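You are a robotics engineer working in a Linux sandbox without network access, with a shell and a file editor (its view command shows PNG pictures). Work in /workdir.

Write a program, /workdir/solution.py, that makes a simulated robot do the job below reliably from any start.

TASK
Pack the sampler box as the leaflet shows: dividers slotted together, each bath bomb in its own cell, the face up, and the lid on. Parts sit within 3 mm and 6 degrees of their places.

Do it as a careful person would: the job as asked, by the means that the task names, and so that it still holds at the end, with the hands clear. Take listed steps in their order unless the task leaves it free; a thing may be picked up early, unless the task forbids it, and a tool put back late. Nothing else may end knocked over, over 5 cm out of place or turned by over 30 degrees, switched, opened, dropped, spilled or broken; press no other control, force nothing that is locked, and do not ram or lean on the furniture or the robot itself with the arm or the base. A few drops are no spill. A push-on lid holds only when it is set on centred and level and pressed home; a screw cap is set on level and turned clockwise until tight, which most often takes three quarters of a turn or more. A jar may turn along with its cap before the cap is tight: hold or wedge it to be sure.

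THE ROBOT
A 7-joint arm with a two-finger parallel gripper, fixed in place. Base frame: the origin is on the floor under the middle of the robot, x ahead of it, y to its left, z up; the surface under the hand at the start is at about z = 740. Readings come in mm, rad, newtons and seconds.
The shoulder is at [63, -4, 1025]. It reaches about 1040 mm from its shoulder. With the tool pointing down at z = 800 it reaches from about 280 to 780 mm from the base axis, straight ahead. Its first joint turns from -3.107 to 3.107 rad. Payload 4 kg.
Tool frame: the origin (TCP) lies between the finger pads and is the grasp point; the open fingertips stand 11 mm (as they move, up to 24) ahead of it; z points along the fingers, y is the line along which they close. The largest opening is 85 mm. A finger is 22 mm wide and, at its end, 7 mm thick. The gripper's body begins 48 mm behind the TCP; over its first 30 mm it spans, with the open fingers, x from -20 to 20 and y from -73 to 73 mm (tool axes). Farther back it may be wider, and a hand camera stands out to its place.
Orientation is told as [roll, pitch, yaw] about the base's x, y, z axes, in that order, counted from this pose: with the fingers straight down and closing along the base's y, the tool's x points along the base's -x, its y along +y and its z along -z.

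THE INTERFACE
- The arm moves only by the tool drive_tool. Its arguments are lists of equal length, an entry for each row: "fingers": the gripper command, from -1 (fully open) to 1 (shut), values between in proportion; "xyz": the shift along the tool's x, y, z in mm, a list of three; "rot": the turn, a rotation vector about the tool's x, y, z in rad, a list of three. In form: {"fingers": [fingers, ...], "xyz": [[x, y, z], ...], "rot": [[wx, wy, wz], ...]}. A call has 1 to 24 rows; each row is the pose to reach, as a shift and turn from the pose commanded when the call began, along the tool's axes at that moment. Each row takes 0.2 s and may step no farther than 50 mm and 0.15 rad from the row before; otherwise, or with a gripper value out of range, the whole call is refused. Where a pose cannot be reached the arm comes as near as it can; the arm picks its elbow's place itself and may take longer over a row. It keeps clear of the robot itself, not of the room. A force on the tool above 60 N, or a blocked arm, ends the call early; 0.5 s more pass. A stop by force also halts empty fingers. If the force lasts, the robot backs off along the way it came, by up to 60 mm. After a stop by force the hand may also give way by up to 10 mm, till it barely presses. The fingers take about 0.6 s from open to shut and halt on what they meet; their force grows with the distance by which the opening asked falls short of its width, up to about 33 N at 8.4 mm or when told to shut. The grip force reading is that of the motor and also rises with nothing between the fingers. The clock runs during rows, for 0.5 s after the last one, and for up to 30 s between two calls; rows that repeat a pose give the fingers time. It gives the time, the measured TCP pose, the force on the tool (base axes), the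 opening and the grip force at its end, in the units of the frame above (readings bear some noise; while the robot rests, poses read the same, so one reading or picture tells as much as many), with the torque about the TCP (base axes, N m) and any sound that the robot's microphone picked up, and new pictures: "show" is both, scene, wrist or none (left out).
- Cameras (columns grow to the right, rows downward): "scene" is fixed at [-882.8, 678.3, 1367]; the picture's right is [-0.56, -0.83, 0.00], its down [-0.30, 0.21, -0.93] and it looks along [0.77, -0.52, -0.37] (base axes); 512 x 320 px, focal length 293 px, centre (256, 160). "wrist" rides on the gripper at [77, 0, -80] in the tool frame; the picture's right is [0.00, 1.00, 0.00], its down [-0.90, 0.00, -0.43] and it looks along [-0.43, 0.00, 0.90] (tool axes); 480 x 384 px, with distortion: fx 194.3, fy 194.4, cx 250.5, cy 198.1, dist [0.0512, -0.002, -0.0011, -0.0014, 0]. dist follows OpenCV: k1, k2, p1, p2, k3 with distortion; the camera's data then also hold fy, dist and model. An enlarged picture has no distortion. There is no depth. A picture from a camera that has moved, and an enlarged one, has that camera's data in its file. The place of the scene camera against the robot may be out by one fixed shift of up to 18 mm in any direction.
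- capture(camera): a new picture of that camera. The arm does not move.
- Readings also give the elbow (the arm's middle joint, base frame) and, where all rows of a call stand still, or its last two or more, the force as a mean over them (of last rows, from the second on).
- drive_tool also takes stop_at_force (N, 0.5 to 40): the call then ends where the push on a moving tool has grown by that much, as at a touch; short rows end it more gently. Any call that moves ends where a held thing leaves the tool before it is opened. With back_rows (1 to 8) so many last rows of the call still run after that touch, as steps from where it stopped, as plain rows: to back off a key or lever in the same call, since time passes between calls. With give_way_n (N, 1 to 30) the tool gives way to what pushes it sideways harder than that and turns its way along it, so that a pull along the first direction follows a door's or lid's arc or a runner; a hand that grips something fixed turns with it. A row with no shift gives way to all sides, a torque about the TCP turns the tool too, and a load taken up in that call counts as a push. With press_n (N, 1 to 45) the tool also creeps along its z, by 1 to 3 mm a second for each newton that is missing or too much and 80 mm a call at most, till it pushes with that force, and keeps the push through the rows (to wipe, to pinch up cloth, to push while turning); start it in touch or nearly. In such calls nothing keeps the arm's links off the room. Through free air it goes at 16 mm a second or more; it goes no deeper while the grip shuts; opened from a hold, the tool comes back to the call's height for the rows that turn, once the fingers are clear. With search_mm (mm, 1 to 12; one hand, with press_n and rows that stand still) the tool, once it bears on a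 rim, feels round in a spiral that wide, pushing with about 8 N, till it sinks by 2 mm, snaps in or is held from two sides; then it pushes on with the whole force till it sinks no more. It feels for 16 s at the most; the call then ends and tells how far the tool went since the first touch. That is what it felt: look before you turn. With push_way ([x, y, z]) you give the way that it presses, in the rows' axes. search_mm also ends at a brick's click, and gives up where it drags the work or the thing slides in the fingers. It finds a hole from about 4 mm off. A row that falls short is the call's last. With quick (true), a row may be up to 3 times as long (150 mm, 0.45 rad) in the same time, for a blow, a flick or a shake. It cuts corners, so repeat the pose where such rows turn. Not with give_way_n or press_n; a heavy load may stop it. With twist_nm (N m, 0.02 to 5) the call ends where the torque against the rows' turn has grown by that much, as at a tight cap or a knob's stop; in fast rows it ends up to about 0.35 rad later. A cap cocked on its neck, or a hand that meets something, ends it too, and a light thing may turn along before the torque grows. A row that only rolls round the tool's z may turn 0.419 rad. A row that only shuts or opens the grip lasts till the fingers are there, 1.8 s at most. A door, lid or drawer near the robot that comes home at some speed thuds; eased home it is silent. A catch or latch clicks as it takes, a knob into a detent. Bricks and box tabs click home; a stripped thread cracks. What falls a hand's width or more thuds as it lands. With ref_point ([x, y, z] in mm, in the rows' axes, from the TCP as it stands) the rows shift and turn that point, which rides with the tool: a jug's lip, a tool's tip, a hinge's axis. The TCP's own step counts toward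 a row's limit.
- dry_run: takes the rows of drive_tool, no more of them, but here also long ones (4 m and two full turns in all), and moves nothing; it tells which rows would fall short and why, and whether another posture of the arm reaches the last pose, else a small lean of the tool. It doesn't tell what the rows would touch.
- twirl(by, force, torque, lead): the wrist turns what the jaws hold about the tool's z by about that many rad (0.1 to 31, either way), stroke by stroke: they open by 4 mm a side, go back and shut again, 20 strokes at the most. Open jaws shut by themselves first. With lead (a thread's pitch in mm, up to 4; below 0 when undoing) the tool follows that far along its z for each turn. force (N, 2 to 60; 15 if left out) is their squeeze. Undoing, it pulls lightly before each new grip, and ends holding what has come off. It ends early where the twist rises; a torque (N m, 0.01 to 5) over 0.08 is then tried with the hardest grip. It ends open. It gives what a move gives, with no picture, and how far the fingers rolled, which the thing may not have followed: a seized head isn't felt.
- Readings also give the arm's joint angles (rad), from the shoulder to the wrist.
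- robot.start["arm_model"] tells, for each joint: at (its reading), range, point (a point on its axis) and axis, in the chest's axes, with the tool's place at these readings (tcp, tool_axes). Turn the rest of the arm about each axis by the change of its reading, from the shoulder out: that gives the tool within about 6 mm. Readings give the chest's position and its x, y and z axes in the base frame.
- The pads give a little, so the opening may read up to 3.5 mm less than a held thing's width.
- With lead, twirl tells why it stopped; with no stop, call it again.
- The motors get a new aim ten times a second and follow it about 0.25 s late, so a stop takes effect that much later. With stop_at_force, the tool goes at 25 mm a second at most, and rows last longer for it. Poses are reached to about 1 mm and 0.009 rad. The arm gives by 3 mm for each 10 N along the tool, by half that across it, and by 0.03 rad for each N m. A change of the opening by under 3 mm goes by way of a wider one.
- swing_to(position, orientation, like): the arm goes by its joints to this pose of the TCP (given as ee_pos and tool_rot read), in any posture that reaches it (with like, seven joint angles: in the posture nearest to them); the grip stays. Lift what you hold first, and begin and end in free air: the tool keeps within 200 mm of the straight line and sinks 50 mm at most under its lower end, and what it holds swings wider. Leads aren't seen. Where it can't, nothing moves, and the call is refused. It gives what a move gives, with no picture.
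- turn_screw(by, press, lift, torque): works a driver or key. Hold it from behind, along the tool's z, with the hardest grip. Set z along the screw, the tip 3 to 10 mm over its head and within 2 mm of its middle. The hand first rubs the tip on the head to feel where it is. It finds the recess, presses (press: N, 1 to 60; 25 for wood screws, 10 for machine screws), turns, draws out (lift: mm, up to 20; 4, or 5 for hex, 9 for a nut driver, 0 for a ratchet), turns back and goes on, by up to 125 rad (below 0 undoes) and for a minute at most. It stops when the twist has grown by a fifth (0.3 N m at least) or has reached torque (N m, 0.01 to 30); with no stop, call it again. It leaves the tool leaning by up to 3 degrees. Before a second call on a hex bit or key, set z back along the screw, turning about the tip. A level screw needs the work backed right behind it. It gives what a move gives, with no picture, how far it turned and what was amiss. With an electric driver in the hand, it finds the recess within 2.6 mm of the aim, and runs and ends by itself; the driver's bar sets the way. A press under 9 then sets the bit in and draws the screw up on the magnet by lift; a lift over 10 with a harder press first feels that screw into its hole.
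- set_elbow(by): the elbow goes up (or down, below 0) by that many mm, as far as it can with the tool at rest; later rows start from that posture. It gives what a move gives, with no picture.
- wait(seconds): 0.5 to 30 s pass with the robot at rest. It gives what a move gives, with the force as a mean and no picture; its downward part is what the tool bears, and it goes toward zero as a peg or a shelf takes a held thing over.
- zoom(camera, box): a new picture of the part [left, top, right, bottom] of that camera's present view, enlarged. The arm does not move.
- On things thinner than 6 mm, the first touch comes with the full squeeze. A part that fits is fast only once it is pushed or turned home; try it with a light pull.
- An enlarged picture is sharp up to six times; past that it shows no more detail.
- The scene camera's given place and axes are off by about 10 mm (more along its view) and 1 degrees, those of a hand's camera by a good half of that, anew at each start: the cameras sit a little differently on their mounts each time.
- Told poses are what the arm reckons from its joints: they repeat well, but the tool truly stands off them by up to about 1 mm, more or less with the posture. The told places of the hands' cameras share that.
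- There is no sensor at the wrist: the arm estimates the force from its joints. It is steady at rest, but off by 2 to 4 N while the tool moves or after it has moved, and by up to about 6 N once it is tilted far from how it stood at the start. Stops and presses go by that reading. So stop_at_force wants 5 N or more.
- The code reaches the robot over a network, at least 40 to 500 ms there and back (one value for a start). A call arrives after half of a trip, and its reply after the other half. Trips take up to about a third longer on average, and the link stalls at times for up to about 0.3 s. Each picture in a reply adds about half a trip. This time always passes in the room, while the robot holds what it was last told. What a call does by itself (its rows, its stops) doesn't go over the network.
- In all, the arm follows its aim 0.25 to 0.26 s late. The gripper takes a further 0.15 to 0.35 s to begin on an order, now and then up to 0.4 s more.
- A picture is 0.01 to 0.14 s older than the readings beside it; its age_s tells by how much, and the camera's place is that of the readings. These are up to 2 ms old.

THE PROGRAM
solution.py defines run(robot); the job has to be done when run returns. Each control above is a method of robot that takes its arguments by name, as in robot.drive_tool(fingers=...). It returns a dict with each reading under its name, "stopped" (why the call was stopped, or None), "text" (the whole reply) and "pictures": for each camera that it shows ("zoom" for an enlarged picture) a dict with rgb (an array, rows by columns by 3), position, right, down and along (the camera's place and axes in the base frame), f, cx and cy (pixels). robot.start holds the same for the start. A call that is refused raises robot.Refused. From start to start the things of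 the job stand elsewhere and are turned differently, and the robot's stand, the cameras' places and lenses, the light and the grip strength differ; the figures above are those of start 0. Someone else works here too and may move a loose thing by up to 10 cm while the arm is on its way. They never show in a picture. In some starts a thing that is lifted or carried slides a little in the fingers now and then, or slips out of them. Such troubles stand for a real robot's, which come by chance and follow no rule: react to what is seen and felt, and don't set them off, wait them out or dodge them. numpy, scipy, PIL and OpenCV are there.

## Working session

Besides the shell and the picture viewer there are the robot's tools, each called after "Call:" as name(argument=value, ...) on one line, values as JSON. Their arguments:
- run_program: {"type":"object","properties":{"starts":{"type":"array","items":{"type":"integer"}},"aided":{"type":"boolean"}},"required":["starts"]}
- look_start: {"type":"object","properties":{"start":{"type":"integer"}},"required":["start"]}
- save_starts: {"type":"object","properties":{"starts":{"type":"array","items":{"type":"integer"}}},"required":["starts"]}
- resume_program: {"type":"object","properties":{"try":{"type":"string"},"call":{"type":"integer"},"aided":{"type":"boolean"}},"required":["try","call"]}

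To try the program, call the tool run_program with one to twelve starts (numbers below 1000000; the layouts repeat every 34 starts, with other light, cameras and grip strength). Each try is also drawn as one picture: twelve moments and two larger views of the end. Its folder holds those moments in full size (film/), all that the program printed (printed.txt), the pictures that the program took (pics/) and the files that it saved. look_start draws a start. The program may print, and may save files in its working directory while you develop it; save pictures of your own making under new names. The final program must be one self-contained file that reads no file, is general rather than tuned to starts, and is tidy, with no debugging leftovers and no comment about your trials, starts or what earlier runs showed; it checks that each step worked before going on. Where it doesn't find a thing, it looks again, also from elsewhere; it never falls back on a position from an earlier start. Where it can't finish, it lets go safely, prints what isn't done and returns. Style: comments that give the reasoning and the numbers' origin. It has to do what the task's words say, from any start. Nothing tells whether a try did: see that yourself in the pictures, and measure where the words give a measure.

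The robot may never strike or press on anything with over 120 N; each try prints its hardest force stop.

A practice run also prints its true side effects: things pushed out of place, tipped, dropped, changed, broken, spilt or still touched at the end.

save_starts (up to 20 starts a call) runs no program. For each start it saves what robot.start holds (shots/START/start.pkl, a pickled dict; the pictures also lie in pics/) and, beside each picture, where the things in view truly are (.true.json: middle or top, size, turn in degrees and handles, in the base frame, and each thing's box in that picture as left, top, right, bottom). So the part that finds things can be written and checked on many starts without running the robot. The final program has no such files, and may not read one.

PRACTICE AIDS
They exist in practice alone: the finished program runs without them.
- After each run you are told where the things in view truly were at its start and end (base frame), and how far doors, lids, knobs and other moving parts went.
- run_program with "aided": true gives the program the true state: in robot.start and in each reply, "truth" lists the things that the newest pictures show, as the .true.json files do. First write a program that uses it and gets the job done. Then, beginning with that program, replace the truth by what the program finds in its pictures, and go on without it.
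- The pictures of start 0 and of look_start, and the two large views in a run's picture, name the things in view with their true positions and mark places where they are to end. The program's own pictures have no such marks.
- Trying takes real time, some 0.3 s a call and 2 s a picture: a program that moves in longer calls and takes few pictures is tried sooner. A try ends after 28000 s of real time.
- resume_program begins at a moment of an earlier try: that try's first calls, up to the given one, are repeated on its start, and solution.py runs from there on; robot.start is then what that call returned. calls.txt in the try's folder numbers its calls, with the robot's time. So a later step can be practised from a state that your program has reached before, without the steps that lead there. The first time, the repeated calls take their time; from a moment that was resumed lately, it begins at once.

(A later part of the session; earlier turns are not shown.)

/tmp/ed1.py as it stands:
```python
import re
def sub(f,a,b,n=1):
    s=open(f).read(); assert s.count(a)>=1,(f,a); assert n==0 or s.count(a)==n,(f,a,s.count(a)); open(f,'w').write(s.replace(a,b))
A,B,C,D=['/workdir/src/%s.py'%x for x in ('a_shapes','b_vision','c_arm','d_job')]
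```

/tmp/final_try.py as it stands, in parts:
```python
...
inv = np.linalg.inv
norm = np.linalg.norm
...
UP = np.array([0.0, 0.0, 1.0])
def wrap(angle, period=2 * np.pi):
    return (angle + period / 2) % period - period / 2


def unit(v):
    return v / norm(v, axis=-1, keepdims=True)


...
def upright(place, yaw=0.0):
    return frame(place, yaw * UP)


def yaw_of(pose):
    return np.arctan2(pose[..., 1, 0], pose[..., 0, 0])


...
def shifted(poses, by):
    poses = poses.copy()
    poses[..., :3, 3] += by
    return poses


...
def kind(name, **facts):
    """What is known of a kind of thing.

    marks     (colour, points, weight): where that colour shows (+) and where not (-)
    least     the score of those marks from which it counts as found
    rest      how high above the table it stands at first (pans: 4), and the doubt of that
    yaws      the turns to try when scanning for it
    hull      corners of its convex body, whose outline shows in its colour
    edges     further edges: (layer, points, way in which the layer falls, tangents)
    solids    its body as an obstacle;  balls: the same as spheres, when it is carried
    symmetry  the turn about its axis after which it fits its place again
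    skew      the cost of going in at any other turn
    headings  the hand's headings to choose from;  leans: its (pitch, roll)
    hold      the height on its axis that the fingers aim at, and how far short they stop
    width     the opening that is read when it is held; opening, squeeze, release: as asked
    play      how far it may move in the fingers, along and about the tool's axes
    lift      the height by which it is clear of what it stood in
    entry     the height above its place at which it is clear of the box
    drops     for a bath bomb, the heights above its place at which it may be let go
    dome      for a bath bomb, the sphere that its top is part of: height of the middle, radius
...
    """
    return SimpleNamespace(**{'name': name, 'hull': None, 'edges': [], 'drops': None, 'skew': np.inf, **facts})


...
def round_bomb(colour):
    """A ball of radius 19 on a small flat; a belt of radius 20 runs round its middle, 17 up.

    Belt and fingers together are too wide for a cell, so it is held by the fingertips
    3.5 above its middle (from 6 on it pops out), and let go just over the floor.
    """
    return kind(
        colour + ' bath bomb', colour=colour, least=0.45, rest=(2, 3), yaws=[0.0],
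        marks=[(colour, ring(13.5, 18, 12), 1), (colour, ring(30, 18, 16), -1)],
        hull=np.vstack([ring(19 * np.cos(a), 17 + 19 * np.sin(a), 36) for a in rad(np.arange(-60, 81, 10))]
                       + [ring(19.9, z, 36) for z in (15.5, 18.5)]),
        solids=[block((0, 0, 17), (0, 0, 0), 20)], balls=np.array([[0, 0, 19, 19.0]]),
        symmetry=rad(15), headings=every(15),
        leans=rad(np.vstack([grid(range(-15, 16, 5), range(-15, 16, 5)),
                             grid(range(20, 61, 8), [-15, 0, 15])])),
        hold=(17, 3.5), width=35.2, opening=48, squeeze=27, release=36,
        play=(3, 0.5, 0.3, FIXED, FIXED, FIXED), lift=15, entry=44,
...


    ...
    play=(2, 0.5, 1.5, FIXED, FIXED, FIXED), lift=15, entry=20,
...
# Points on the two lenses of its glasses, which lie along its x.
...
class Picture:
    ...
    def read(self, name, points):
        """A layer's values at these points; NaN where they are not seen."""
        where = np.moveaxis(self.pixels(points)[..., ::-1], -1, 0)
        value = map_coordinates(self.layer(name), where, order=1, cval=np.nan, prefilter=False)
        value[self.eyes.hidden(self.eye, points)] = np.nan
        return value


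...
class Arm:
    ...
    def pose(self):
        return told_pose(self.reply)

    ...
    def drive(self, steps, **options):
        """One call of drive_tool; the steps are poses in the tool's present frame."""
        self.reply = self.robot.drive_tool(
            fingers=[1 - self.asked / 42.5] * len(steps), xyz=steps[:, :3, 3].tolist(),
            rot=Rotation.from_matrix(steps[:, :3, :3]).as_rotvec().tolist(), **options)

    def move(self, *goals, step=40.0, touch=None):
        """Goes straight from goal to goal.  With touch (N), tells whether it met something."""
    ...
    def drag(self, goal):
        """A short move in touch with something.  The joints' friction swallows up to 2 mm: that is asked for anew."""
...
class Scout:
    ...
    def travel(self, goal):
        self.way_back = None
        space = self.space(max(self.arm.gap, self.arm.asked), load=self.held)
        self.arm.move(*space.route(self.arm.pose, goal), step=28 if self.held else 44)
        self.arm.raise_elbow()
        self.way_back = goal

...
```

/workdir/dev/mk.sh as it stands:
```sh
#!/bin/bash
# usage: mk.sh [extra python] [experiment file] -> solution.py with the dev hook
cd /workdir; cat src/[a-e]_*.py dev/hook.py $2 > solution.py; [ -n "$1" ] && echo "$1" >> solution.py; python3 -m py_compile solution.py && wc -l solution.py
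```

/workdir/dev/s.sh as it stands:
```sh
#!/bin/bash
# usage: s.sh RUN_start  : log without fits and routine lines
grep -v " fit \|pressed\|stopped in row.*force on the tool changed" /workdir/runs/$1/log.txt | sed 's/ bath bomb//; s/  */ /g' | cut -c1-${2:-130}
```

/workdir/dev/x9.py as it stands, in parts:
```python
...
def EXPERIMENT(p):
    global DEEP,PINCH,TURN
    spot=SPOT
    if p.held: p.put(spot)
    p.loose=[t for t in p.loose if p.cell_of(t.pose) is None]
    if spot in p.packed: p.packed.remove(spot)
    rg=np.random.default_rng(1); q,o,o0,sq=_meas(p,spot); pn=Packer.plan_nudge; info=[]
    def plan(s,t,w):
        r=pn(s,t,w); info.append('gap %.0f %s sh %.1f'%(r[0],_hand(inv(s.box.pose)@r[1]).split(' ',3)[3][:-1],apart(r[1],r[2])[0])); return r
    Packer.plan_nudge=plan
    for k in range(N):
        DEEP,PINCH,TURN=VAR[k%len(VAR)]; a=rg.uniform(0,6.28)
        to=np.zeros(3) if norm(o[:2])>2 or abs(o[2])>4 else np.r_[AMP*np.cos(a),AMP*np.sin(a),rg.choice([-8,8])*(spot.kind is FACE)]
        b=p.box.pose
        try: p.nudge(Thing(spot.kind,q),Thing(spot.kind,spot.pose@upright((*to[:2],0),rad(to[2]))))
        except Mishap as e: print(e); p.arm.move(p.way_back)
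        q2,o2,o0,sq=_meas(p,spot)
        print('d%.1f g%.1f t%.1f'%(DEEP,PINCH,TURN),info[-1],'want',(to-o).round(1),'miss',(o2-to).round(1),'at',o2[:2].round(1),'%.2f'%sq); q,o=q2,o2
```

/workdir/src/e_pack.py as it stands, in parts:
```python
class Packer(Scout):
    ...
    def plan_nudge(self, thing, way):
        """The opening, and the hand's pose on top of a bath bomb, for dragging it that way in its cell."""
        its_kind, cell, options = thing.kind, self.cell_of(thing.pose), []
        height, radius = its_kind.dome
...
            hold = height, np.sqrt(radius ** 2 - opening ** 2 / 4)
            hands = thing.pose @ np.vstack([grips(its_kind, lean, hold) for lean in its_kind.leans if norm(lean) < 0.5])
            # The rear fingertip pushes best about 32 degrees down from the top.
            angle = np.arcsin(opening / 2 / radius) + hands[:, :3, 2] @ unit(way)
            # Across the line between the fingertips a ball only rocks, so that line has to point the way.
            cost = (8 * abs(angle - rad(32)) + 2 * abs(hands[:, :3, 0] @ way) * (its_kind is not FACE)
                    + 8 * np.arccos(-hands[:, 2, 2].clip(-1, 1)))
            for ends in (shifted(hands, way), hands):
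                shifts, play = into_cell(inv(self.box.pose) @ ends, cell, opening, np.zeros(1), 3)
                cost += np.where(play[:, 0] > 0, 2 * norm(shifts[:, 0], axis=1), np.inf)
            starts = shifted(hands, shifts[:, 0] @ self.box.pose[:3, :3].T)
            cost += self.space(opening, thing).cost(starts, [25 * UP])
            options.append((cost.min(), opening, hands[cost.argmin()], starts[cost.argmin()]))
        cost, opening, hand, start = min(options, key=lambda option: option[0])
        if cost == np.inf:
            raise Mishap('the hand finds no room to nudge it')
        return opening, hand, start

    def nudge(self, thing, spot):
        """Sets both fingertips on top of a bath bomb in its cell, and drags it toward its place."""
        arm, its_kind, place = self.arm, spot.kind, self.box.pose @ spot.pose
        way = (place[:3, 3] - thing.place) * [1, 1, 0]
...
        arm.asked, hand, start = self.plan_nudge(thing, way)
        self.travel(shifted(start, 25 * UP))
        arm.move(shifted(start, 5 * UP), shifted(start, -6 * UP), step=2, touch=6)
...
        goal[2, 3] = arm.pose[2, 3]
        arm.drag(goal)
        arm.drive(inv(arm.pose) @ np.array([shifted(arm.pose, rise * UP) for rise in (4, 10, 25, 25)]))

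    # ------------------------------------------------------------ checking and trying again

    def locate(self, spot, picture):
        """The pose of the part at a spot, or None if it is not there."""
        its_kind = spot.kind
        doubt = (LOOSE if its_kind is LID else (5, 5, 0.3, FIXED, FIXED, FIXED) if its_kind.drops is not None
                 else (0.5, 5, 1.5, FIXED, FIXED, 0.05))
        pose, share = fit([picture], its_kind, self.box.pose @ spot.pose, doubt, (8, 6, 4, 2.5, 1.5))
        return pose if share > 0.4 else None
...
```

```bash
cd /workdir; python3 - <<'E'
exec(open('/tmp/ed1.py').read()); E_='/workdir/src/e_pack.py'
s=open(E_).read()
i=s.index("    def nudge(self, thing, spot):"); j=s.index("    # ------------------------------------------------------------ checking and trying again")
s=s[:i]+'''    def nudge(self, thing, spot):
        """Sets both fingertips on top of a bath bomb in its cell, and drags it toward its place."""
        arm, its_kind, place = self.arm, spot.kind, self.box.pose @ spot.pose
        way = (place[:3, 3] - thing.place) * [1, 1, 0]
        # It starts to follow after 0.4.  Far off, the hand leans and has less room: 6 at a time.
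        way = unit(way) * min(its_kind.lag * norm(way) + 0.4, 6)
        turn = its_kind.lag * np.clip(wrap(yaw_of(place) - yaw_of(thing.pose), its_kind.symmetry), -0.3, 0.3)
        arm.asked, hand, start = self.plan_nudge(thing, way)
        self.travel(shifted(start, 25 * UP))
        arm.move(shifted(start, 5 * UP), shifted(start, -6 * UP), step=2, touch=6)
        arm.drive(inv(arm.pose) @ np.array([shifted(arm.pose, -its_kind.bite * UP)] * 2))
        goal = upright(thing.place + way, yaw_of(thing.pose) + turn) @ inv(thing.pose) @ hand
        goal[2, 3] = arm.pose[2, 3]
        arm.drag(goal)
        arm.drive(inv(arm.pose) @ np.array([shifted(arm.pose, rise * UP) for rise in (4, 10, 25, 25)]))

'''+s[j:]
open(E_,'w').write(s)
sub(E_,"for opening in radius * np.array([0.8, 0.95, 1.1, 1.3, 1.5]):","for opening in its_kind.spreads:")
sub(A,"drops=np.arange(3, 15), dome=(17, 19))","drops=np.arange(3, 15), dome=(17, 19), spreads=(15, 18, 21, 25, 28), bite=0.5, lag=1)")
sub(A,"drops=np.arange(20, 36), dome=(-4.5, 26))","drops=np.arange(20, 36), dome=(-4.5, 26), spreads=(25, 29), bite=2, lag=1.65)")
sub(A,"""height of the middle, radius
""","""height of the middle, radius
    spreads   the openings with which the fingertips may be set on that top to nudge it
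    bite      how much deeper they go after the touch;  lag: the hand's way for each mm of its own
""")
E
sed -i 's/global DEEP,PINCH,TURN/global DEEP,PINCH,TURN/' dev/x9.py
cat src/[a-e]_*.py > /tmp/final_try.py; python3 -m pyflakes /tmp/final_try.py 2>&1 | head; dev/mk.sh
```

```text
python3.13: No module named pyflakes
1742 solution.py
```

Call:
run_program(starts=[4,9,10,11,12,13,14,15], aided=true)

```text
start 4: the program ran to its end; ended at 746 s after 393 calls; force stops 0; side effects: none; picture: runs/035_start4/film.png
truly, at the start (base frame, mm): sampler box middle [665.0, 374.0, 763.0], turned -121.0 degrees; card divider middle [698.0, 29.0, 758.0], turned -42.0 degrees; card divider middle [720.0, 53.0, 758.0], turned -42.0 degrees; card divider middle [742.0, 78.0, 758.0], turned -42.0 degrees; card divider middle [764.0, 102.0, 758.0], turned -42.0 degrees; mini bath bomb middle [578.0, 163.0, 758.0], turned 129.0 degrees; mini bath bomb middle [376.0, 310.0, 758.0], turned -86.0 degrees; mini bath bomb middle [518.0, 724.0, 758.0], turned -154.0 degrees; mini bath bomb middle [184.0, 548.0, 758.0], turned 26.0 degrees; mini face bath bomb middle [487.0, 571.0, 755.0], turned -161.0 degrees; mini bath bomb middle [431.0, 531.0, 762.0], turned 120.0 degrees; mini bath bomb middle [411.0, 405.0, 762.0], turned 107.0 degrees; mini bath bomb middle [460.0, 324.0, 758.0], turned -141.0 degrees; mini bath bomb middle [500.0, 256.0, 758.0], turned -44.0 degrees; sampler lid middle [847.0, 194.0, 765.0], turned -42.0 degrees; bath bomb pan middle [402.0, 523.0, 745.0], turned -45.0 degrees
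truly, at the end (base frame, mm): sampler box middle [661.0, 378.0, 763.0], turned -122.0 degrees; sampler lid middle [662.0, 379.0, 789.0], turned -32.0 degrees; bath bomb pan middle [402.0, 523.0, 745.0], turned -45.0 degrees; sampler leaflet middle [843.0, 540.0, 873.0], turned -47.0 degrees; divider pan middle [798.0, 140.0, 747.0], turned -42.0 degrees
nudges 8 detours 0 rolls 0 final 0.17 0.50 0.64 0.37 0.30 0.34 0.68 0.11 0.43 0.00
purple bath bomb: it does not lie as it was seen
green bath bomb: it lies off its place
The box is packed.
calls 393 pictures 131 clock 745.8 cpu 63

start 9: the program ran to its end; ended at 786 s after 377 calls; force stops 0; side effects: none; picture: runs/035_start9/film.png
truly, at the start (base frame, mm): sampler box middle [478.0, 304.0, 763.0], turned 45.0 degrees; card divider middle [615.0, 71.0, 758.0], turned -59.0 degrees; card divider middle [643.0, 88.0, 758.0], turned -59.0 degrees; card divider middle [672.0, 105.0, 758.0], turned -59.0 degrees; card divider middle [700.0, 122.0, 758.0], turned -59.0 degrees; mini bath bomb middle [580.0, 405.0, 761.0], turned -161.0 degrees; mini bath bomb middle [318.0, 387.0, 762.0], turned 96.0 degrees; mini bath bomb middle [468.0, 642.0, 758.0], turned 171.0 degrees; mini face bath bomb middle [420.0, 520.0, 755.0], turned -124.0 degrees; mini bath bomb middle [301.0, 486.0, 762.0], turned -173.0 degrees; mini bath bomb middle [546.0, 462.0, 761.0], turned -146.0 degrees; sampler lid middle [806.0, 185.0, 765.0], turned -59.0 degrees; bath bomb pan middle [332.0, 523.0, 745.0], turned -45.0 degrees; divider pan middle [741.0, 147.0, 747.0], turned -59.0 degrees; sampler leaflet middle [712.0, 527.0, 873.0], turned 44.0 degrees
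truly, at the end (base frame, mm): sampler box middle [481.0, 303.0, 763.0], turned 45.0 degrees; sampler lid middle [481.0, 304.0, 789.0], turned -45.0 degrees; bath bomb pan middle [332.0, 523.0, 745.0], turned -45.0 degrees; divider pan middle [743.0, 148.0, 747.0], turned -59.0 degrees; sampler leaflet middle [714.0, 524.0, 873.0], turned 45.0 degrees
nudges 7 detours 1 rolls 0 final 0.50 0.30 0.20 0.27 0.39 0.58 0.25 0.26 0.33 0.00
The box is packed.
calls 377 pictures 115 clock 785.3 cpu 89

start 10: the program ran to its end; ended at 673 s after 364 calls; force stops 0; side effects: none; picture: runs/035_start10/film.png
truly, at the start (base frame, mm): sampler box middle [651.0, 360.0, 763.0], turned 70.0 degrees; card divider middle [767.0, 100.0, 758.0], turned -45.0 degrees; mini bath bomb middle [422.0, 424.0, 762.0], turned -47.0 degrees; mini bath bomb middle [354.0, 567.0, 762.0], turned 154.0 degrees; mini bath bomb middle [542.0, 515.0, 762.0], turned 60.0 degrees; mini bath bomb middle [474.0, 290.0, 758.0], turned 78.0 degrees; mini face bath bomb middle [416.0, 736.0, 751.0], turned -37.0 degrees; mini bath bomb middle [152.0, 532.0, 758.0], turned 93.0 degrees; mini bath bomb middle [326.0, 418.0, 762.0], turned -133.0 degrees; mini bath bomb middle [458.0, 493.0, 762.0], turned -68.0 degrees; mini bath bomb middle [241.0, 622.0, 758.0], turned 52.0 degrees; sampler lid middle [853.0, 187.0, 765.0], turned -45.0 degrees; bath bomb pan middle [402.0, 522.0, 745.0], turned -45.0 degrees
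truly, at the end (base frame, mm): sampler box middle [645.0, 359.0, 763.0], turned 70.0 degrees; sampler lid middle [645.0, 359.0, 789.0], turned -20.0 degrees; bath bomb pan middle [402.0, 522.0, 745.0], turned -45.0 degrees; divider pan middle [799.0, 133.0, 747.0], turned -45.0 degrees; sampler leaflet middle [856.0, 524.0, 873.0], turned -37.0 degrees
nudges 3 detours 0 rolls 0 final 0.42 0.06 0.33 0.41 0.11 0.49 0.67 0.79 0.47 0.52 0.18 0.60 0.44 0.06 0.36 0.46 0.74 0.31 0.00
teal divider: it does not go in
lid: it slipped out of the fingers
The box is packed.
calls 364 pictures 122 clock 672.4 cpu 52

start 11: the program ran to its end; ended at 572 s after 339 calls; force stops 0; side effects: none; picture: runs/035_start11/film.png
truly, at the start (base frame, mm): sampler box middle [575.0, 413.0, 763.0], turned 58.0 degrees; card divider middle [663.0, 76.0, 758.0], turned -45.0 degrees; card divider middle [686.0, 99.0, 758.0], turned -45.0 degrees; card divider middle [709.0, 122.0, 758.0], turned -45.0 degrees; card divider middle [733.0, 146.0, 758.0], turned -45.0 degrees; mini bath bomb middle [398.0, 620.0, 762.0], turned 119.0 degrees; mini bath bomb middle [354.0, 532.0, 762.0], turned -95.0 degrees; mini bath bomb middle [438.0, 774.0, 758.0], turned -172.0 degrees; mini bath bomb middle [426.0, 347.0, 758.0], turned 7.0 degrees; mini face bath bomb middle [219.0, 678.0, 751.0], turned 63.0 degrees; mini bath bomb middle [500.0, 696.0, 758.0], turned 139.0 degrees; mini bath bomb middle [435.0, 253.0, 758.0], turned -86.0 degrees; mini bath bomb middle [386.0, 460.0, 762.0], turned 113.0 degrees; mini bath bomb middle [333.0, 659.0, 762.0], turned -150.0 degrees; sampler lid middle [820.0, 233.0, 765.0], turned -45.0 degrees
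truly, at the end (base frame, mm): sampler box middle [577.0, 414.0, 763.0], turned 60.0 degrees; sampler lid middle [578.0, 414.0, 789.0], turned -30.0 degrees; bath bomb pan middle [360.0, 554.0, 745.0], turned -46.0 degrees; sampler leaflet middle [804.0, 559.0, 873.0], turned -41.0 degrees; divider pan middle [766.0, 179.0, 747.0], turned -45.0 degrees
nudges 2 detours 0 rolls 0 final 0.00
face bath bomb: the hand finds no room for it
The box is packed.
calls 339 pictures 115 clock 571.8 cpu 46

start 12: the program ran to its end; ended at 572 s after 307 calls; force stops 0; side effects: none; picture: runs/035_start12/film.png
truly, at the start (base frame, mm): sampler box middle [540.0, 403.0, 763.0], turned 75.0 degrees; card divider middle [614.0, 43.0, 758.0], turned -46.0 degrees; card divider middle [637.0, 66.0, 758.0], turned -46.0 degrees; card divider middle [661.0, 89.0, 758.0], turned -46.0 degrees; card divider middle [685.0, 112.0, 758.0], turned -46.0 degrees; mini bath bomb middle [293.0, 573.0, 762.0], turned -131.0 degrees; mini bath bomb middle [119.0, 664.0, 758.0], turned 159.0 degrees; mini bath bomb middle [101.0, 524.0, 758.0], turned 83.0 degrees; mini bath bomb middle [353.0, 344.0, 758.0], turned -59.0 degrees; mini face bath bomb middle [410.0, 769.0, 751.0], turned -102.0 degrees; mini bath bomb middle [188.0, 401.0, 758.0], turned 168.0 degrees; mini bath bomb middle [266.0, 470.0, 762.0], turned -165.0 degrees; mini bath bomb middle [213.0, 595.0, 762.0], turned -80.0 degrees; mini bath bomb middle [469.0, 229.0, 758.0], turned 84.0 degrees; sampler lid middle [774.0, 197.0, 765.0], turned -46.0 degrees; divider pan middle [720.0, 145.0, 747.0], turned -46.0 degrees
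truly, at the end (base frame, mm): sampler box middle [547.0, 403.0, 763.0], turned 77.0 degrees; sampler lid middle [547.0, 404.0, 789.0], turned -13.0 degrees; bath bomb pan middle [296.0, 558.0, 745.0], turned -45.0 degrees; sampler leaflet middle [758.0, 531.0, 873.0], turned -41.0 degrees; divider pan middle [719.0, 145.0, 747.0], turned -46.0 degrees
nudges 1 detours 0 rolls 0 final 0.66 0.23 0.04 0.36 0.57 0.48 0.53 0.38 0.30 0.00
The box is packed.
calls 307 pictures 97 clock 571.2 cpu 38

start 13: the program ran to its end; ended at 675 s after 336 calls; force stops 0; side effects: none; picture: runs/035_start13/film.png
truly, at the start (base frame, mm): sampler box middle [618.0, 279.0, 763.0], turned -45.0 degrees; card divider middle [729.0, -69.0, 758.0], turned -43.0 degrees; card divider middle [752.0, -45.0, 758.0], turned -43.0 degrees; card divider middle [774.0, -20.0, 758.0], turned -43.0 degrees; card divider middle [797.0, 4.0, 758.0], turned -43.0 degrees; mini bath bomb middle [707.0, 371.0, 758.0], turned 113.0 degrees; mini bath bomb middle [457.0, 219.0, 758.0], turned 83.0 degrees; mini bath bomb middle [196.0, 512.0, 758.0], turned -158.0 degrees; mini bath bomb middle [496.0, 521.0, 762.0], turned 125.0 degrees; mini face bath bomb middle [443.0, 402.0, 755.0], turned 140.0 degrees; mini bath bomb middle [249.0, 369.0, 758.0], turned 82.0 degrees; mini bath bomb middle [569.0, 124.0, 758.0], turned 41.0 degrees; mini bath bomb middle [285.0, 453.0, 762.0], turned -128.0 degrees; mini bath bomb middle [415.0, 575.0, 762.0], turned 30.0 degrees; sampler lid middle [881.0, 93.0, 765.0], turned -43.0 degrees; bath bomb pan middle [398.0, 456.0, 745.0], turned -46.0 degrees
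truly, at the end (base frame, mm): sampler box middle [620.0, 283.0, 763.0], turned -49.0 degrees; sampler lid middle [620.0, 283.0, 789.0], turned -49.0 degrees; bath bomb pan middle [398.0, 456.0, 745.0], turned -46.0 degrees; sampler leaflet middle [862.0, 439.0, 873.0], turned -45.0 degrees; divider pan middle [830.0, 39.0, 747.0], turned -43.0 degrees
nudges 3 detours 0 rolls 0 final 0.56 0.10 0.44 0.42 0.14 0.48 0.21 0.25 0.57 0.00
The box is packed.
calls 336 pictures 110 clock 674.2 cpu 45

start 14: the program ran to its end; ended at 670 s after 344 calls; force stops 0; side effects: none; picture: runs/035_start14/film.png
truly, at the start (base frame, mm): sampler box middle [541.0, 342.0, 763.0], turned 127.0 degrees; card divider middle [637.0, 27.0, 758.0], turned -44.0 degrees; card divider middle [661.0, 51.0, 758.0], turned -44.0 degrees; card divider middle [684.0, 74.0, 758.0], turned -44.0 degrees; card divider middle [707.0, 98.0, 758.0], turned -44.0 degrees; mini bath bomb middle [490.0, 693.0, 758.0], turned -161.0 degrees; mini bath bomb middle [194.0, 586.0, 759.0], turned 36.0 degrees; mini bath bomb middle [384.0, 260.0, 758.0], turned -173.0 degrees; mini bath bomb middle [296.0, 387.0, 762.0], turned 154.0 degrees; mini face bath bomb middle [296.0, 598.0, 755.0], turned 121.0 degrees; mini bath bomb middle [206.0, 405.0, 758.0], turned 142.0 degrees; mini bath bomb middle [462.0, 532.0, 762.0], turned 47.0 degrees; mini bath bomb middle [320.0, 518.0, 762.0], turned 7.0 degrees; mini bath bomb middle [108.0, 531.0, 758.0], turned 102.0 degrees; sampler lid middle [793.0, 186.0, 765.0], turned -44.0 degrees; bath bomb pan middle [332.0, 523.0, 745.0], turned -45.0 degrees
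truly, at the end (base frame, mm): sampler box middle [537.0, 339.0, 763.0], turned 130.0 degrees; sampler lid middle [537.0, 340.0, 789.0], turned -50.0 degrees; bath bomb pan middle [332.0, 522.0, 745.0], turned -45.0 degrees; sampler leaflet middle [748.0, 548.0, 873.0], turned -44.0 degrees; divider pan middle [739.0, 131.0, 747.0], turned -44.0 degrees
nudges 4 detours 0 rolls 0 final 0.43 0.43 0.55 0.33 0.17 0.35 0.41 0.26 0.21 0.00
The box is packed.
calls 344 pictures 106 clock 669.4 cpu 49

start 15: the program ran to its end; ended at 683 s after 344 calls; force stops 0; side effects: none; picture: runs/035_start15/film.png
truly, at the start (base frame, mm): sampler box middle [548.0, 265.0, 763.0], turned 45.0 degrees; card divider middle [679.0, -92.0, 758.0], turned -42.0 degrees; card divider middle [701.0, -67.0, 758.0], turned -42.0 degrees; card divider middle [723.0, -42.0, 758.0], turned -42.0 degrees; card divider middle [745.0, -18.0, 758.0], turned -42.0 degrees; mini bath bomb middle [432.0, 138.0, 758.0], turned -41.0 degrees; mini bath bomb middle [198.0, 448.0, 759.0], turned -65.0 degrees; mini bath bomb middle [364.0, 431.0, 762.0], turned 6.0 degrees; mini bath bomb middle [392.0, 193.0, 758.0], turned -29.0 degrees; mini face bath bomb middle [494.0, 622.0, 751.0], turned 22.0 degrees; mini bath bomb middle [392.0, 529.0, 762.0], turned -109.0 degrees; mini bath bomb middle [226.0, 328.0, 759.0], turned -128.0 degrees; mini bath bomb middle [235.0, 543.0, 758.0], turned -172.0 degrees; mini bath bomb middle [486.0, 411.0, 762.0], turned 120.0 degrees; sampler lid middle [826.0, 74.0, 765.0], turned -42.0 degrees; bath bomb pan middle [367.0, 416.0, 745.0], turned -45.0 degrees
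truly, at the end (base frame, mm): sampler box middle [548.0, 266.0, 763.0], turned 45.0 degrees; sampler lid middle [549.0, 265.0, 789.0], turned -45.0 degrees; bath bomb pan middle [367.0, 416.0, 745.0], turned -45.0 degrees; sampler leaflet middle [762.0, 469.0, 873.0], turned -49.0 degrees; divider pan middle [776.0, 18.0, 747.0], turned -42.0 degrees
nudges 4 detours 0 rolls 0 final 0.45 0.23 0.72 0.67 0.19 0.35 0.55 0.31 0.17 0.00
purple bath bomb: it slipped out of the fingers
The box is packed.
calls 344 pictures 110 clock 682.3 cpu 49
```

```bash
cd /workdir; cp -r src src_v2; dev/s.sh 035_start10 150 | grep -v "stopped in\|belt fit" | head -110
```

```text
bearings t=60 mount [-4. -5.2 10.1] box (650.3 359.3 739.6|69.9 t0.0) leaflet (859.4 526.9 739.5|-37.6 t0.0) [('lid', 0.91, 856, 176), ('face', 0.76, 
 [38] picked teal divider (696 30 818 h-45 p0 r0) gap 2.8 q3 0.18
teal divider: it does not go in
 [51] let go (2 29 48 h-1 p1 r0) part (0.3 28.5 4.7|179.7 t0.3) gap 2.8
 off teal divider [0 0] [0.1 0.7 0.2] yaw 0.1 E0.22 err [-0.3 -0.9 -0.4] yaw 69.0 tilt 0
[58] t=129 PACKED teal divider
 [65] picked teal divider (719 53 818 h-45 p-0 r0) gap 2.8 q3 0.26
 [69] let go (1 -28 42 h-0 p-0 r0) part (-0.1 -28.5 3.4|-179.9 t0.1) gap 2.8
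 off teal divider [0 0] [ 0.3 -0.9 0.2] yaw 0.1 E0.30 err [-1.3 -2.1 -0.4] yaw 69.0 tilt 0
[76] t=167 PACKED teal divider
 [84] picked gold divider (742 77 818 h-45 p5 r0) gap 2.8 q3 0.22
 [88] let go (28 1 43 h-90 p5 r0) part (27.7 -0.4 3.8|90.1 t0.0) gap 2.8
 off gold divider [0 0] [-0. -0.3 0.9] yaw 0.1 E0.09 err [-0.7 0.2 -0.4] yaw -21.0 tilt 0
[95] t=205 PACKED gold divider
 [102] picked gold divider (765 100 819 h-45 p5 r0) gap 2.8 q3 0.23
 [106] let go (-27 1 43 h-90 p5 r1) part (-27.5 -0.4 3.6|90.3 t0.4) gap 2.8
 off gold divider [0 0] [ 0.1 -0.1 0. ] yaw 0.6 E0.10 err [-0.5 -2. -0.4] yaw -21.0 tilt 0
[113] t=240 PACKED gold divider
 [121] picked green (328 414 802 h53 p-0 r5) gap 35.2 q3 -0.26
 [125] let go (55 56 51 h-45 p0 r5) part (57.2 56.8 8.1|-30.2 t0.1) gap 35.2
 box moved [1.1 0.8] 0.9
 off green [1 1] [-0.5 0.7 0.1] yaw 0.0 E0.28 err [ 0.4 -0.3 -0.4] yaw -161.0 tilt 0
[132] t=272 PACKED green
 [140] picked pink (423 424 801 h55 p-5 r0) gap 35.6 q3 -0.21
 [144] let go (-57 55 56 h-135 p-5 r-0) part (-56.3 56.5 13.0|-119.9 t0.2) gap 35.6
 box moved [-4.6 2.7] 0.1
 off pink [-1 1] [ 0.2 -1.6 -0. ] yaw 0.0 E0.53 err [-1.7 -1. -0.4] yaw -168.0 tilt 0
[151] t=306 PACKED pink
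 [159] picked blue (457 492 801 h55 p-0 r-0) gap 33.2 q3 -0.20
 [163] let go (-1 56 53 h-90 p-0 r-0) part (-0.8 56.6 7.3|-75.0 t0.2) gap 33.2
 off blue [0 1] [-3.2 -0.1 0.1] yaw 0.0 E1.07 err [ 0.4 2.2 -0.4] yaw -140.0 tilt 0
 [175] nudged (0 57 83 h-90 p0 r0) gap 20.8
 off blue [0 1] [-0.6 -0.4 0.1] yaw 0.0 E0.25 err [-0.7 -0.1 -0.4] yaw -142.0 tilt 0
[179] t=355 PACKED blue
 [187] picked purple (474 290 798 h40 p-0 r0) gap 35.6 q3 -0.19
 [191] let go (-58 -1 50 h0 p-0 r-0) part (-57.3 -0.5 7.0|30.0 t0.4) gap 35.2
 off purple [-1 0] [-1. -1.3 0.1] yaw 0.0 E0.54 err [-1.3 0.1 -0.4] yaw 108.0 tilt 0
[199] t=388 PACKED purple
 [207] picked purple (152 528 798 h85 p5 r0) gap 35.2 q3 -0.23
 [211] let go (54 1 51 h0 p5 r0) part (56.8 0.6 7.6|-14.7 t0.3) gap 35.2
 off purple [1 0] [-0.9 1.4 0. ] yaw 0.0 E0.55 err [ 1.7 -1. -0.4] yaw 78.0 tilt 0
[218] t=423 PACKED purple
 [225] picked face (412 729 782 h66 p18 r0) gap 41.2 q3 -0.15
 [230] let go (-4 -5 57 h44 p18 r0) part (0.1 -0.3 28.5|58.6 t0.2) gap 41.2
 off face [0 0] [ 0.5 0.1 -0.1] yaw 1.6 E0.27 err [-0.2 -1.5 -0.9] yaw 13.0 tilt 0
[235] t=453 PACKED face
 [243] picked pink (239 617 797 h70 p10 r-0) gap 35.6 q3 0.17
 [247] let go (53 -53 58 h-45 p10 r-1) part (56.4 -57.5 15.6|-45.0 t0.4) gap 35.6
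 off pink [ 1 -1] [-2.1 0.4 -0. ] yaw -0.0 E0.71 err [ 0.5 0.8 -0.4] yaw 8.0 tilt 0
 [261] nudged (51 -51 79 h-105 p4 r10) gap 15.6
 off pink [ 1 -1] [-0.1 -0. -0. ] yaw 0.0 E0.03 err [-0.2 -0.8 -0.4] yaw 9.0 tilt 0
[266] t=509 PACKED pink
 [274] picked blue (352 564 802 h55 p5 r0) gap 35.2 q3 -0.16
 [278] let go (0 -53 51 h-90 p5 r0) part (-0.3 -56.6 7.9|-75.2 t0.3) gap 35.2
 off blue [ 0 -1] [-1.1 0. -0. ] yaw 0.0 E0.35 err [ 0.2 -0.3 -0.4] yaw 79.0 tilt 0
[285] t=544 PACKED blue
 [293] picked green (539 515 801 h56 p-0 r-5) gap 35.2 q3 -0.15
 [297] let go (-55 -55 52 h-45 p-0 r-5) part (-56.8 -56.6 8.3|-29.9 t0.3) gap 35.2
 box moved [-2.1 0.2] -0.1
 off green [-1 -1] [-1.1 0.3 0. ] yaw 0.0 E0.36 err [ 0.1 -0.5 -0.4] yaw 30.0 tilt 0
[304] t=577 PACKED green
 off green [1 1] [0. 1.4 0. ] yaw 0.0 E0.48 err [ 0.6 -0.8 -0.4] yaw -161.0 tilt 0
 off pink [-1 1] [-0.2 0.7 0. ] yaw -0.0 E0.24 err [-1.4 -1.5 -0.4] yaw -168.0 tilt 0
 off blue [0 1] [-1.3 -0.1 0.1] yaw -0.0 E0.42 err [-0.4 -0.1 -0.4] yaw -142.0 tilt 0
 off purple [-1 0] [-2.5 -0.9 0. ] yaw -0.0 E0.88 err [-1. -0.5 -0.4] yaw 108.0 tilt 0
 off purple [1 0] [-1.2 2.2 0.1] yaw 0.0 E0.83 err [ 2. -0.8 -0.4] yaw 78.0 tilt 0
 off face [0 0] [ 0.8 0.9 -0. ] yaw 1.6 E0.42 err [ 0. -2.1 -0.9] yaw 13.0 tilt 0
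 off pink [ 1 -1] [0.1 0.3 0.2] yaw -0.0 E0.09 err [-0.6 -1.8 -0.4] yaw 9.0 tilt 0
 off blue [ 0 -1] [-1.1 0.2 0.1] yaw -0.0 E0.37 err [ 0.4 -0.1 -0.4] yaw 79.0 tilt 0
 off green [-1 -1] [-1.4 -0.4 0.1] yaw -0.0 E0.50 err [ 0.4 -0.5 -0.4] yaw 30.0 tilt 0
 [306] contents False
[306] t=580 PACKED lid
 off purple [-1 0] [-1. -0.9 0.1] yaw 0.0 E0.46 err [-1.1 -0.5 -0.4] yaw 108.0 tilt 0
[317] t=593 PACKED purple
 off purple [1 0] [-1. 1.7 0.1] yaw 0.0 E0.65 err [ 1.8 -0.6 -0.4] yaw 78.0 tilt 0
 [331] nudged (55 3 84 h30 p0 r-5) gap 18.0
 off purple [1 0] [0.2 0.8 0.1] yaw 0.0 E0.27 err [ 0. -1.5 -0.4] yaw 77.0 tilt 0
[335] t=620 PACKED purple
 off green [1 1] [-0. 1.3 0. ] yaw -0.0 E0.42 err [ 0.4 -0.8 -0.4] yaw -161.0 tilt 0
 off pink [-1 1] [ 0.2 -0.1 0.1] yaw 0.0 E0.06 err [-1.6 -1.5 -0.4] yaw -168.0 tilt 0
 off blue [0 1] [-0.8 0.6 0.1] yaw -0.0 E0.33 err [-0.6 -0.2 -0.4] yaw -142.0 tilt 0
 off face [0 0] [ 0.8 1. -0. ] yaw 1.6 E0.41 err [-0.3 -2.1 -0.9] yaw 13.0 tilt 0
 off pink [ 1 -1] [-0.2 0.2 0.1] yaw 0.0 E0.11 err [-0.9 -1.8 -0.4] yaw 9.0 tilt 0
 off blue [ 0 -1] [-1.4 0.3 0.1] yaw -0.0 E0.49 err [ 0.1 -0.1 -0.4] yaw 79.0 tilt 0
 off green [-1 -1] [-1.7 -1. 0. ] yaw -0.0 E0.67 err [ 0.1 -0.5 -0.4] yaw 30.0 tilt 0
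 off purple [-1 0] [-0.9 -2.2 -0. ] yaw -0.0 E0.79 err [-1.2 -0.5 -0.4] yaw 108.0 tilt 0
 off purple [1 0] [0.1 1.4 0.1] yaw -0.0 E0.47 err [-0.3 -1.8 -0.4] yaw 77.0 tilt 0
 [337] contents True
lid: it slipped out of the fingers
 off green [1 1] [0.3 1.5 0. ] yaw 0.0 E0.52 err [ 0.7 -0.4 -0.4] yaw -161.0 tilt 0
 off pink [-1 1] [-0.5 0.2 0.1] yaw -0.0 E0.18 err [-1.3 -1.2 -0.4] yaw -168.0 tilt 0
 off blue [0 1] [-1.6 0.9 0.1] yaw 0.0 E0.60 err [-0.3 0.2 -0.4] yaw -142.0 tilt 0
 off face [0 0] [ 1. 0.8 -0.1] yaw 2.6 E0.44 err [ 0.1 -1.8 -0.9] yaw 13.0 tilt 0
 off pink [ 1 -1] [0.1 0.1 0.1] yaw -0.0 E0.06 err [-0.6 -1.4 -0.4] yaw 9.0 tilt 0
 off blue [ 0 -1] [-1.1 0.2 0.1] yaw -0.0 E0.36 err [ 0.4 0.2 -0.4] yaw 79.0 tilt 0
 off green [-1 -1] [-1.4 -0. 0.1] yaw 0.0 E0.46 err [ 0.4 -0.1 -0.4] yaw 30.0 tilt 0
 off purple [-1 0] [-2.1 -0.7 0. ] yaw -0.0 E0.74 err [-0.9 -0.2 -0.4] yaw 108.0 tilt 0
 off purple [1 0] [-0.3 0.9 0. ] yaw -0.0 E0.31 err [ 0.1 -1.4 -0.4] yaw 77.0 tilt 0
 [348] contents True
 [355] picked lid (844 185 817 h0 p21 r-0) gap 40.4 q3 0.12
 [360] let go (-5 5 76 h-45 p22 r-0) part (0.7 -1.0 26.9|0.0 t0.4) gap 40.4
 off lid [0 0] [ 0. -0.9 -1.1] yaw 0.0 E0.00 err [-0.9 -0.8 0.1] yaw -20.0 tilt 0
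[364] t=672 PACKED lid
The box is packed.
calls 364 pictures 122 clock 672.4 cpu 52
```

```bash
cd /workdir; dev/s.sh 035_start11 150 | grep -v "stopped in\|belt fit" | tail -62
```

```text
 [229] let go (47 0 52 h-0 p20 r0) part (56.7 0.5 9.9|-0.0 t0.0) gap 35.6
 off purple [1 0] [-1. 0.9 0. ] yaw 0.0 E0.45 err [ 0.7 1. -0. ] yaw 139.0 tilt 0
[236] t=416 PACKED purple
 [244] picked blue (354 532 802 h59 p-0 r0) gap 36.0 q3 -0.21
 [248] let go (-0 -57 51 h-90 p-0 r0) part (-0.3 -57.1 8.3|-90.0 t0.3) gap 36.0
 off blue [ 0 -1] [ 0.4 -0.1 -0. ] yaw 0.0 E0.12 err [-0.5 -0.7 -0. ] yaw 175.0 tilt 0
[255] t=446 PACKED blue
 [263] picked pink (332 656 802 h74 p5 r-0) gap 35.6 q3 -0.28
 [267] let go (55 -55 51 h-45 p5 r-0) part (56.0 -55.7 7.0|-59.9 t0.3) gap 35.6
 box moved [-0.2 -1.2] 1.1
 off pink [ 1 -1] [-1.2 0.3 0. ] yaw 0.0 E0.41 err [ 0.6 0.6 -0. ] yaw 151.0 tilt 0
[274] t=479 PACKED pink
 [282] picked green (432 764 794 h61 p28 r-0) gap 36.4 q3 -0.25
 [287] let go (-48 -49 56 h-135 p28 r-0) part (-57.2 -56.9 16.0|-135.1 t0.1) gap 36.4
 off green [-1 -1] [-0.1 0.5 -0. ] yaw 0.0 E0.18 err [ 0.1 -0.7 -0. ] yaw 53.0 tilt 0
[294] t=512 PACKED green
 off green [1 1] [1.8 2.2 0. ] yaw -0.0 E0.96 err [-0.8 -1.4 -0. ] yaw -98.0 tilt 0
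 off blue [0 1] [1.1 0.2 0.1] yaw 0.0 E0.38 err [ 0. -1.6 -0. ] yaw 25.0 tilt 0
 off pink [-1 1] [-1.3 1.7 0.1] yaw -0.0 E0.70 err [ 0.9 0.3 -0. ] yaw -179.0 tilt 0
 off purple [-1 0] [-0.7 0.6 0.1] yaw 0.0 E0.31 err [ 0. 0.1 -0. ] yaw 22.0 tilt 0
 off face [0 0] [ 0.2 2.4 -0. ] yaw -0.2 E0.79 err [ 1.2 0.3 -0.5] yaw -1.0 tilt 0
 off purple [1 0] [-1.4 0.9 0.1] yaw -0.0 E0.54 err [ 1.3 0.5 -0. ] yaw 140.0 tilt 0
 off blue [ 0 -1] [ 0.3 -0.1 0.1] yaw 0.0 E0.10 err [-0.7 -0.8 -0. ] yaw 176.0 tilt 0
 off pink [ 1 -1] [-1.2 0.7 0.1] yaw -0.0 E0.47 err [ 0.5 0.3 -0. ] yaw 151.0 tilt 0
 off green [-1 -1] [-0.2 0.9 0. ] yaw 0.0 E0.29 err [ 0.2 -1. -0. ] yaw 53.0 tilt 0
 [296] contents False
[296] t=514 PACKED lid
 off green [1 1] [1.4 0.2 0. ] yaw 0.0 E0.46 err [-0.7 -1. -0. ] yaw -98.0 tilt 0
[306] t=529 PACKED green
 off blue [0 1] [1.5 0.6 0. ] yaw -0.0 E0.52 err [ 0.1 -1.2 -0. ] yaw 25.0 tilt 0
 off pink [-1 1] [-1. 1.3 0. ] yaw -0.0 E0.54 err [ 1. 0.6 -0. ] yaw -179.0 tilt 0
 off purple [-1 0] [-1. 1.3 0. ] yaw -0.0 E0.56 err [ 0.2 0.5 -0. ] yaw 22.0 tilt 0
 off face [0 0] [-0.3 2.4 -0.1] yaw -2.3 E0.81 err [ 1.3 0.7 -0.5] yaw -1.0 tilt 0
 off purple [1 0] [-1.4 0.9 0.1] yaw -0.0 E0.56 err [ 1.4 0.8 -0. ] yaw 140.0 tilt 0
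 off blue [ 0 -1] [0.3 0.1 0. ] yaw -0.0 E0.12 err [-0.5 -0.5 -0. ] yaw 176.0 tilt 0
 off pink [ 1 -1] [-1.2 0.9 0.1] yaw -0.0 E0.49 err [ 0.6 0.7 -0. ] yaw 151.0 tilt 0
 off green [-1 -1] [-0.4 -0.1 0. ] yaw 0.0 E0.15 err [ 0.4 -0.6 -0. ] yaw 53.0 tilt 0
 off green [1 1] [1.3 0.2 0.1] yaw 0.0 E0.43 err [-0.8 -1.1 -0. ] yaw -98.0 tilt 0
 [308] contents False
[308] t=531 PACKED lid
 off face [0 0] [-0.4 1.4 -0.2] yaw -2.2 E0.50 err [ 1.2 0.7 -0.5] yaw -1.0 tilt 0
[313] t=535 PACKED face
 off blue [0 1] [1.4 0.6 0. ] yaw 0.0 E0.51 err [ 0.1 -1.1 -0. ] yaw 25.0 tilt 0
 off pink [-1 1] [-1.1 1.5 0.1] yaw -0.0 E0.62 err [ 1. 0.8 -0. ] yaw -179.0 tilt 0
 off purple [-1 0] [-1. 1.3 0. ] yaw 0.0 E0.56 err [ 0.1 0.6 -0. ] yaw 22.0 tilt 0
 off purple [1 0] [-1.6 0.6 0.1] yaw 0.0 E0.59 err [ 1.4 1. -0. ] yaw 140.0 tilt 0
 off blue [ 0 -1] [0.3 0. 0.1] yaw -0.0 E0.10 err [-0.6 -0.3 -0. ] yaw 176.0 tilt 0
 off pink [ 1 -1] [-1.3 0. 0.1] yaw 0.0 E0.43 err [ 0.6 0.9 -0. ] yaw 151.0 tilt 0
 off green [-1 -1] [-0.5 -0. 0. ] yaw 0.0 E0.18 err [ 0.3 -0.5 -0. ] yaw 53.0 tilt 0
 off green [1 1] [1.5 0.3 0.1] yaw 0.0 E0.50 err [-0.8 -0.9 -0. ] yaw -98.0 tilt 0
 off face [0 0] [-0.4 2.5 -0.1] yaw -2.2 E0.84 err [ 1.3 0.8 -0.5] yaw -1.0 tilt 0
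 [315] contents False
[315] t=537 PACKED lid
face: the hand finds no room for it
 off face [0 0] [-0.4 1.4 -0.2] yaw -2.2 E0.49 err [ 1.2 0.6 -0.5] yaw -1.0 tilt 0
[323] t=544 PACKED face
 [330] picked lid (812 232 817 h0 p18 r0) gap 40.3 q3 0.35
 [335] let go (-3 4 75 h-45 p18 r0) part (0.8 -0.7 27.2|-0.1 t0.4) gap 40.3
 off lid [0 0] [ 1.3 -1.3 -1.5] yaw 0.1 E0.00 err [-1.8 -0.4 0.5] yaw -30.0 tilt 0
[339] t=572 PACKED lid
The box is packed.
calls 339 pictures 115 clock 571.8 cpu 46
```

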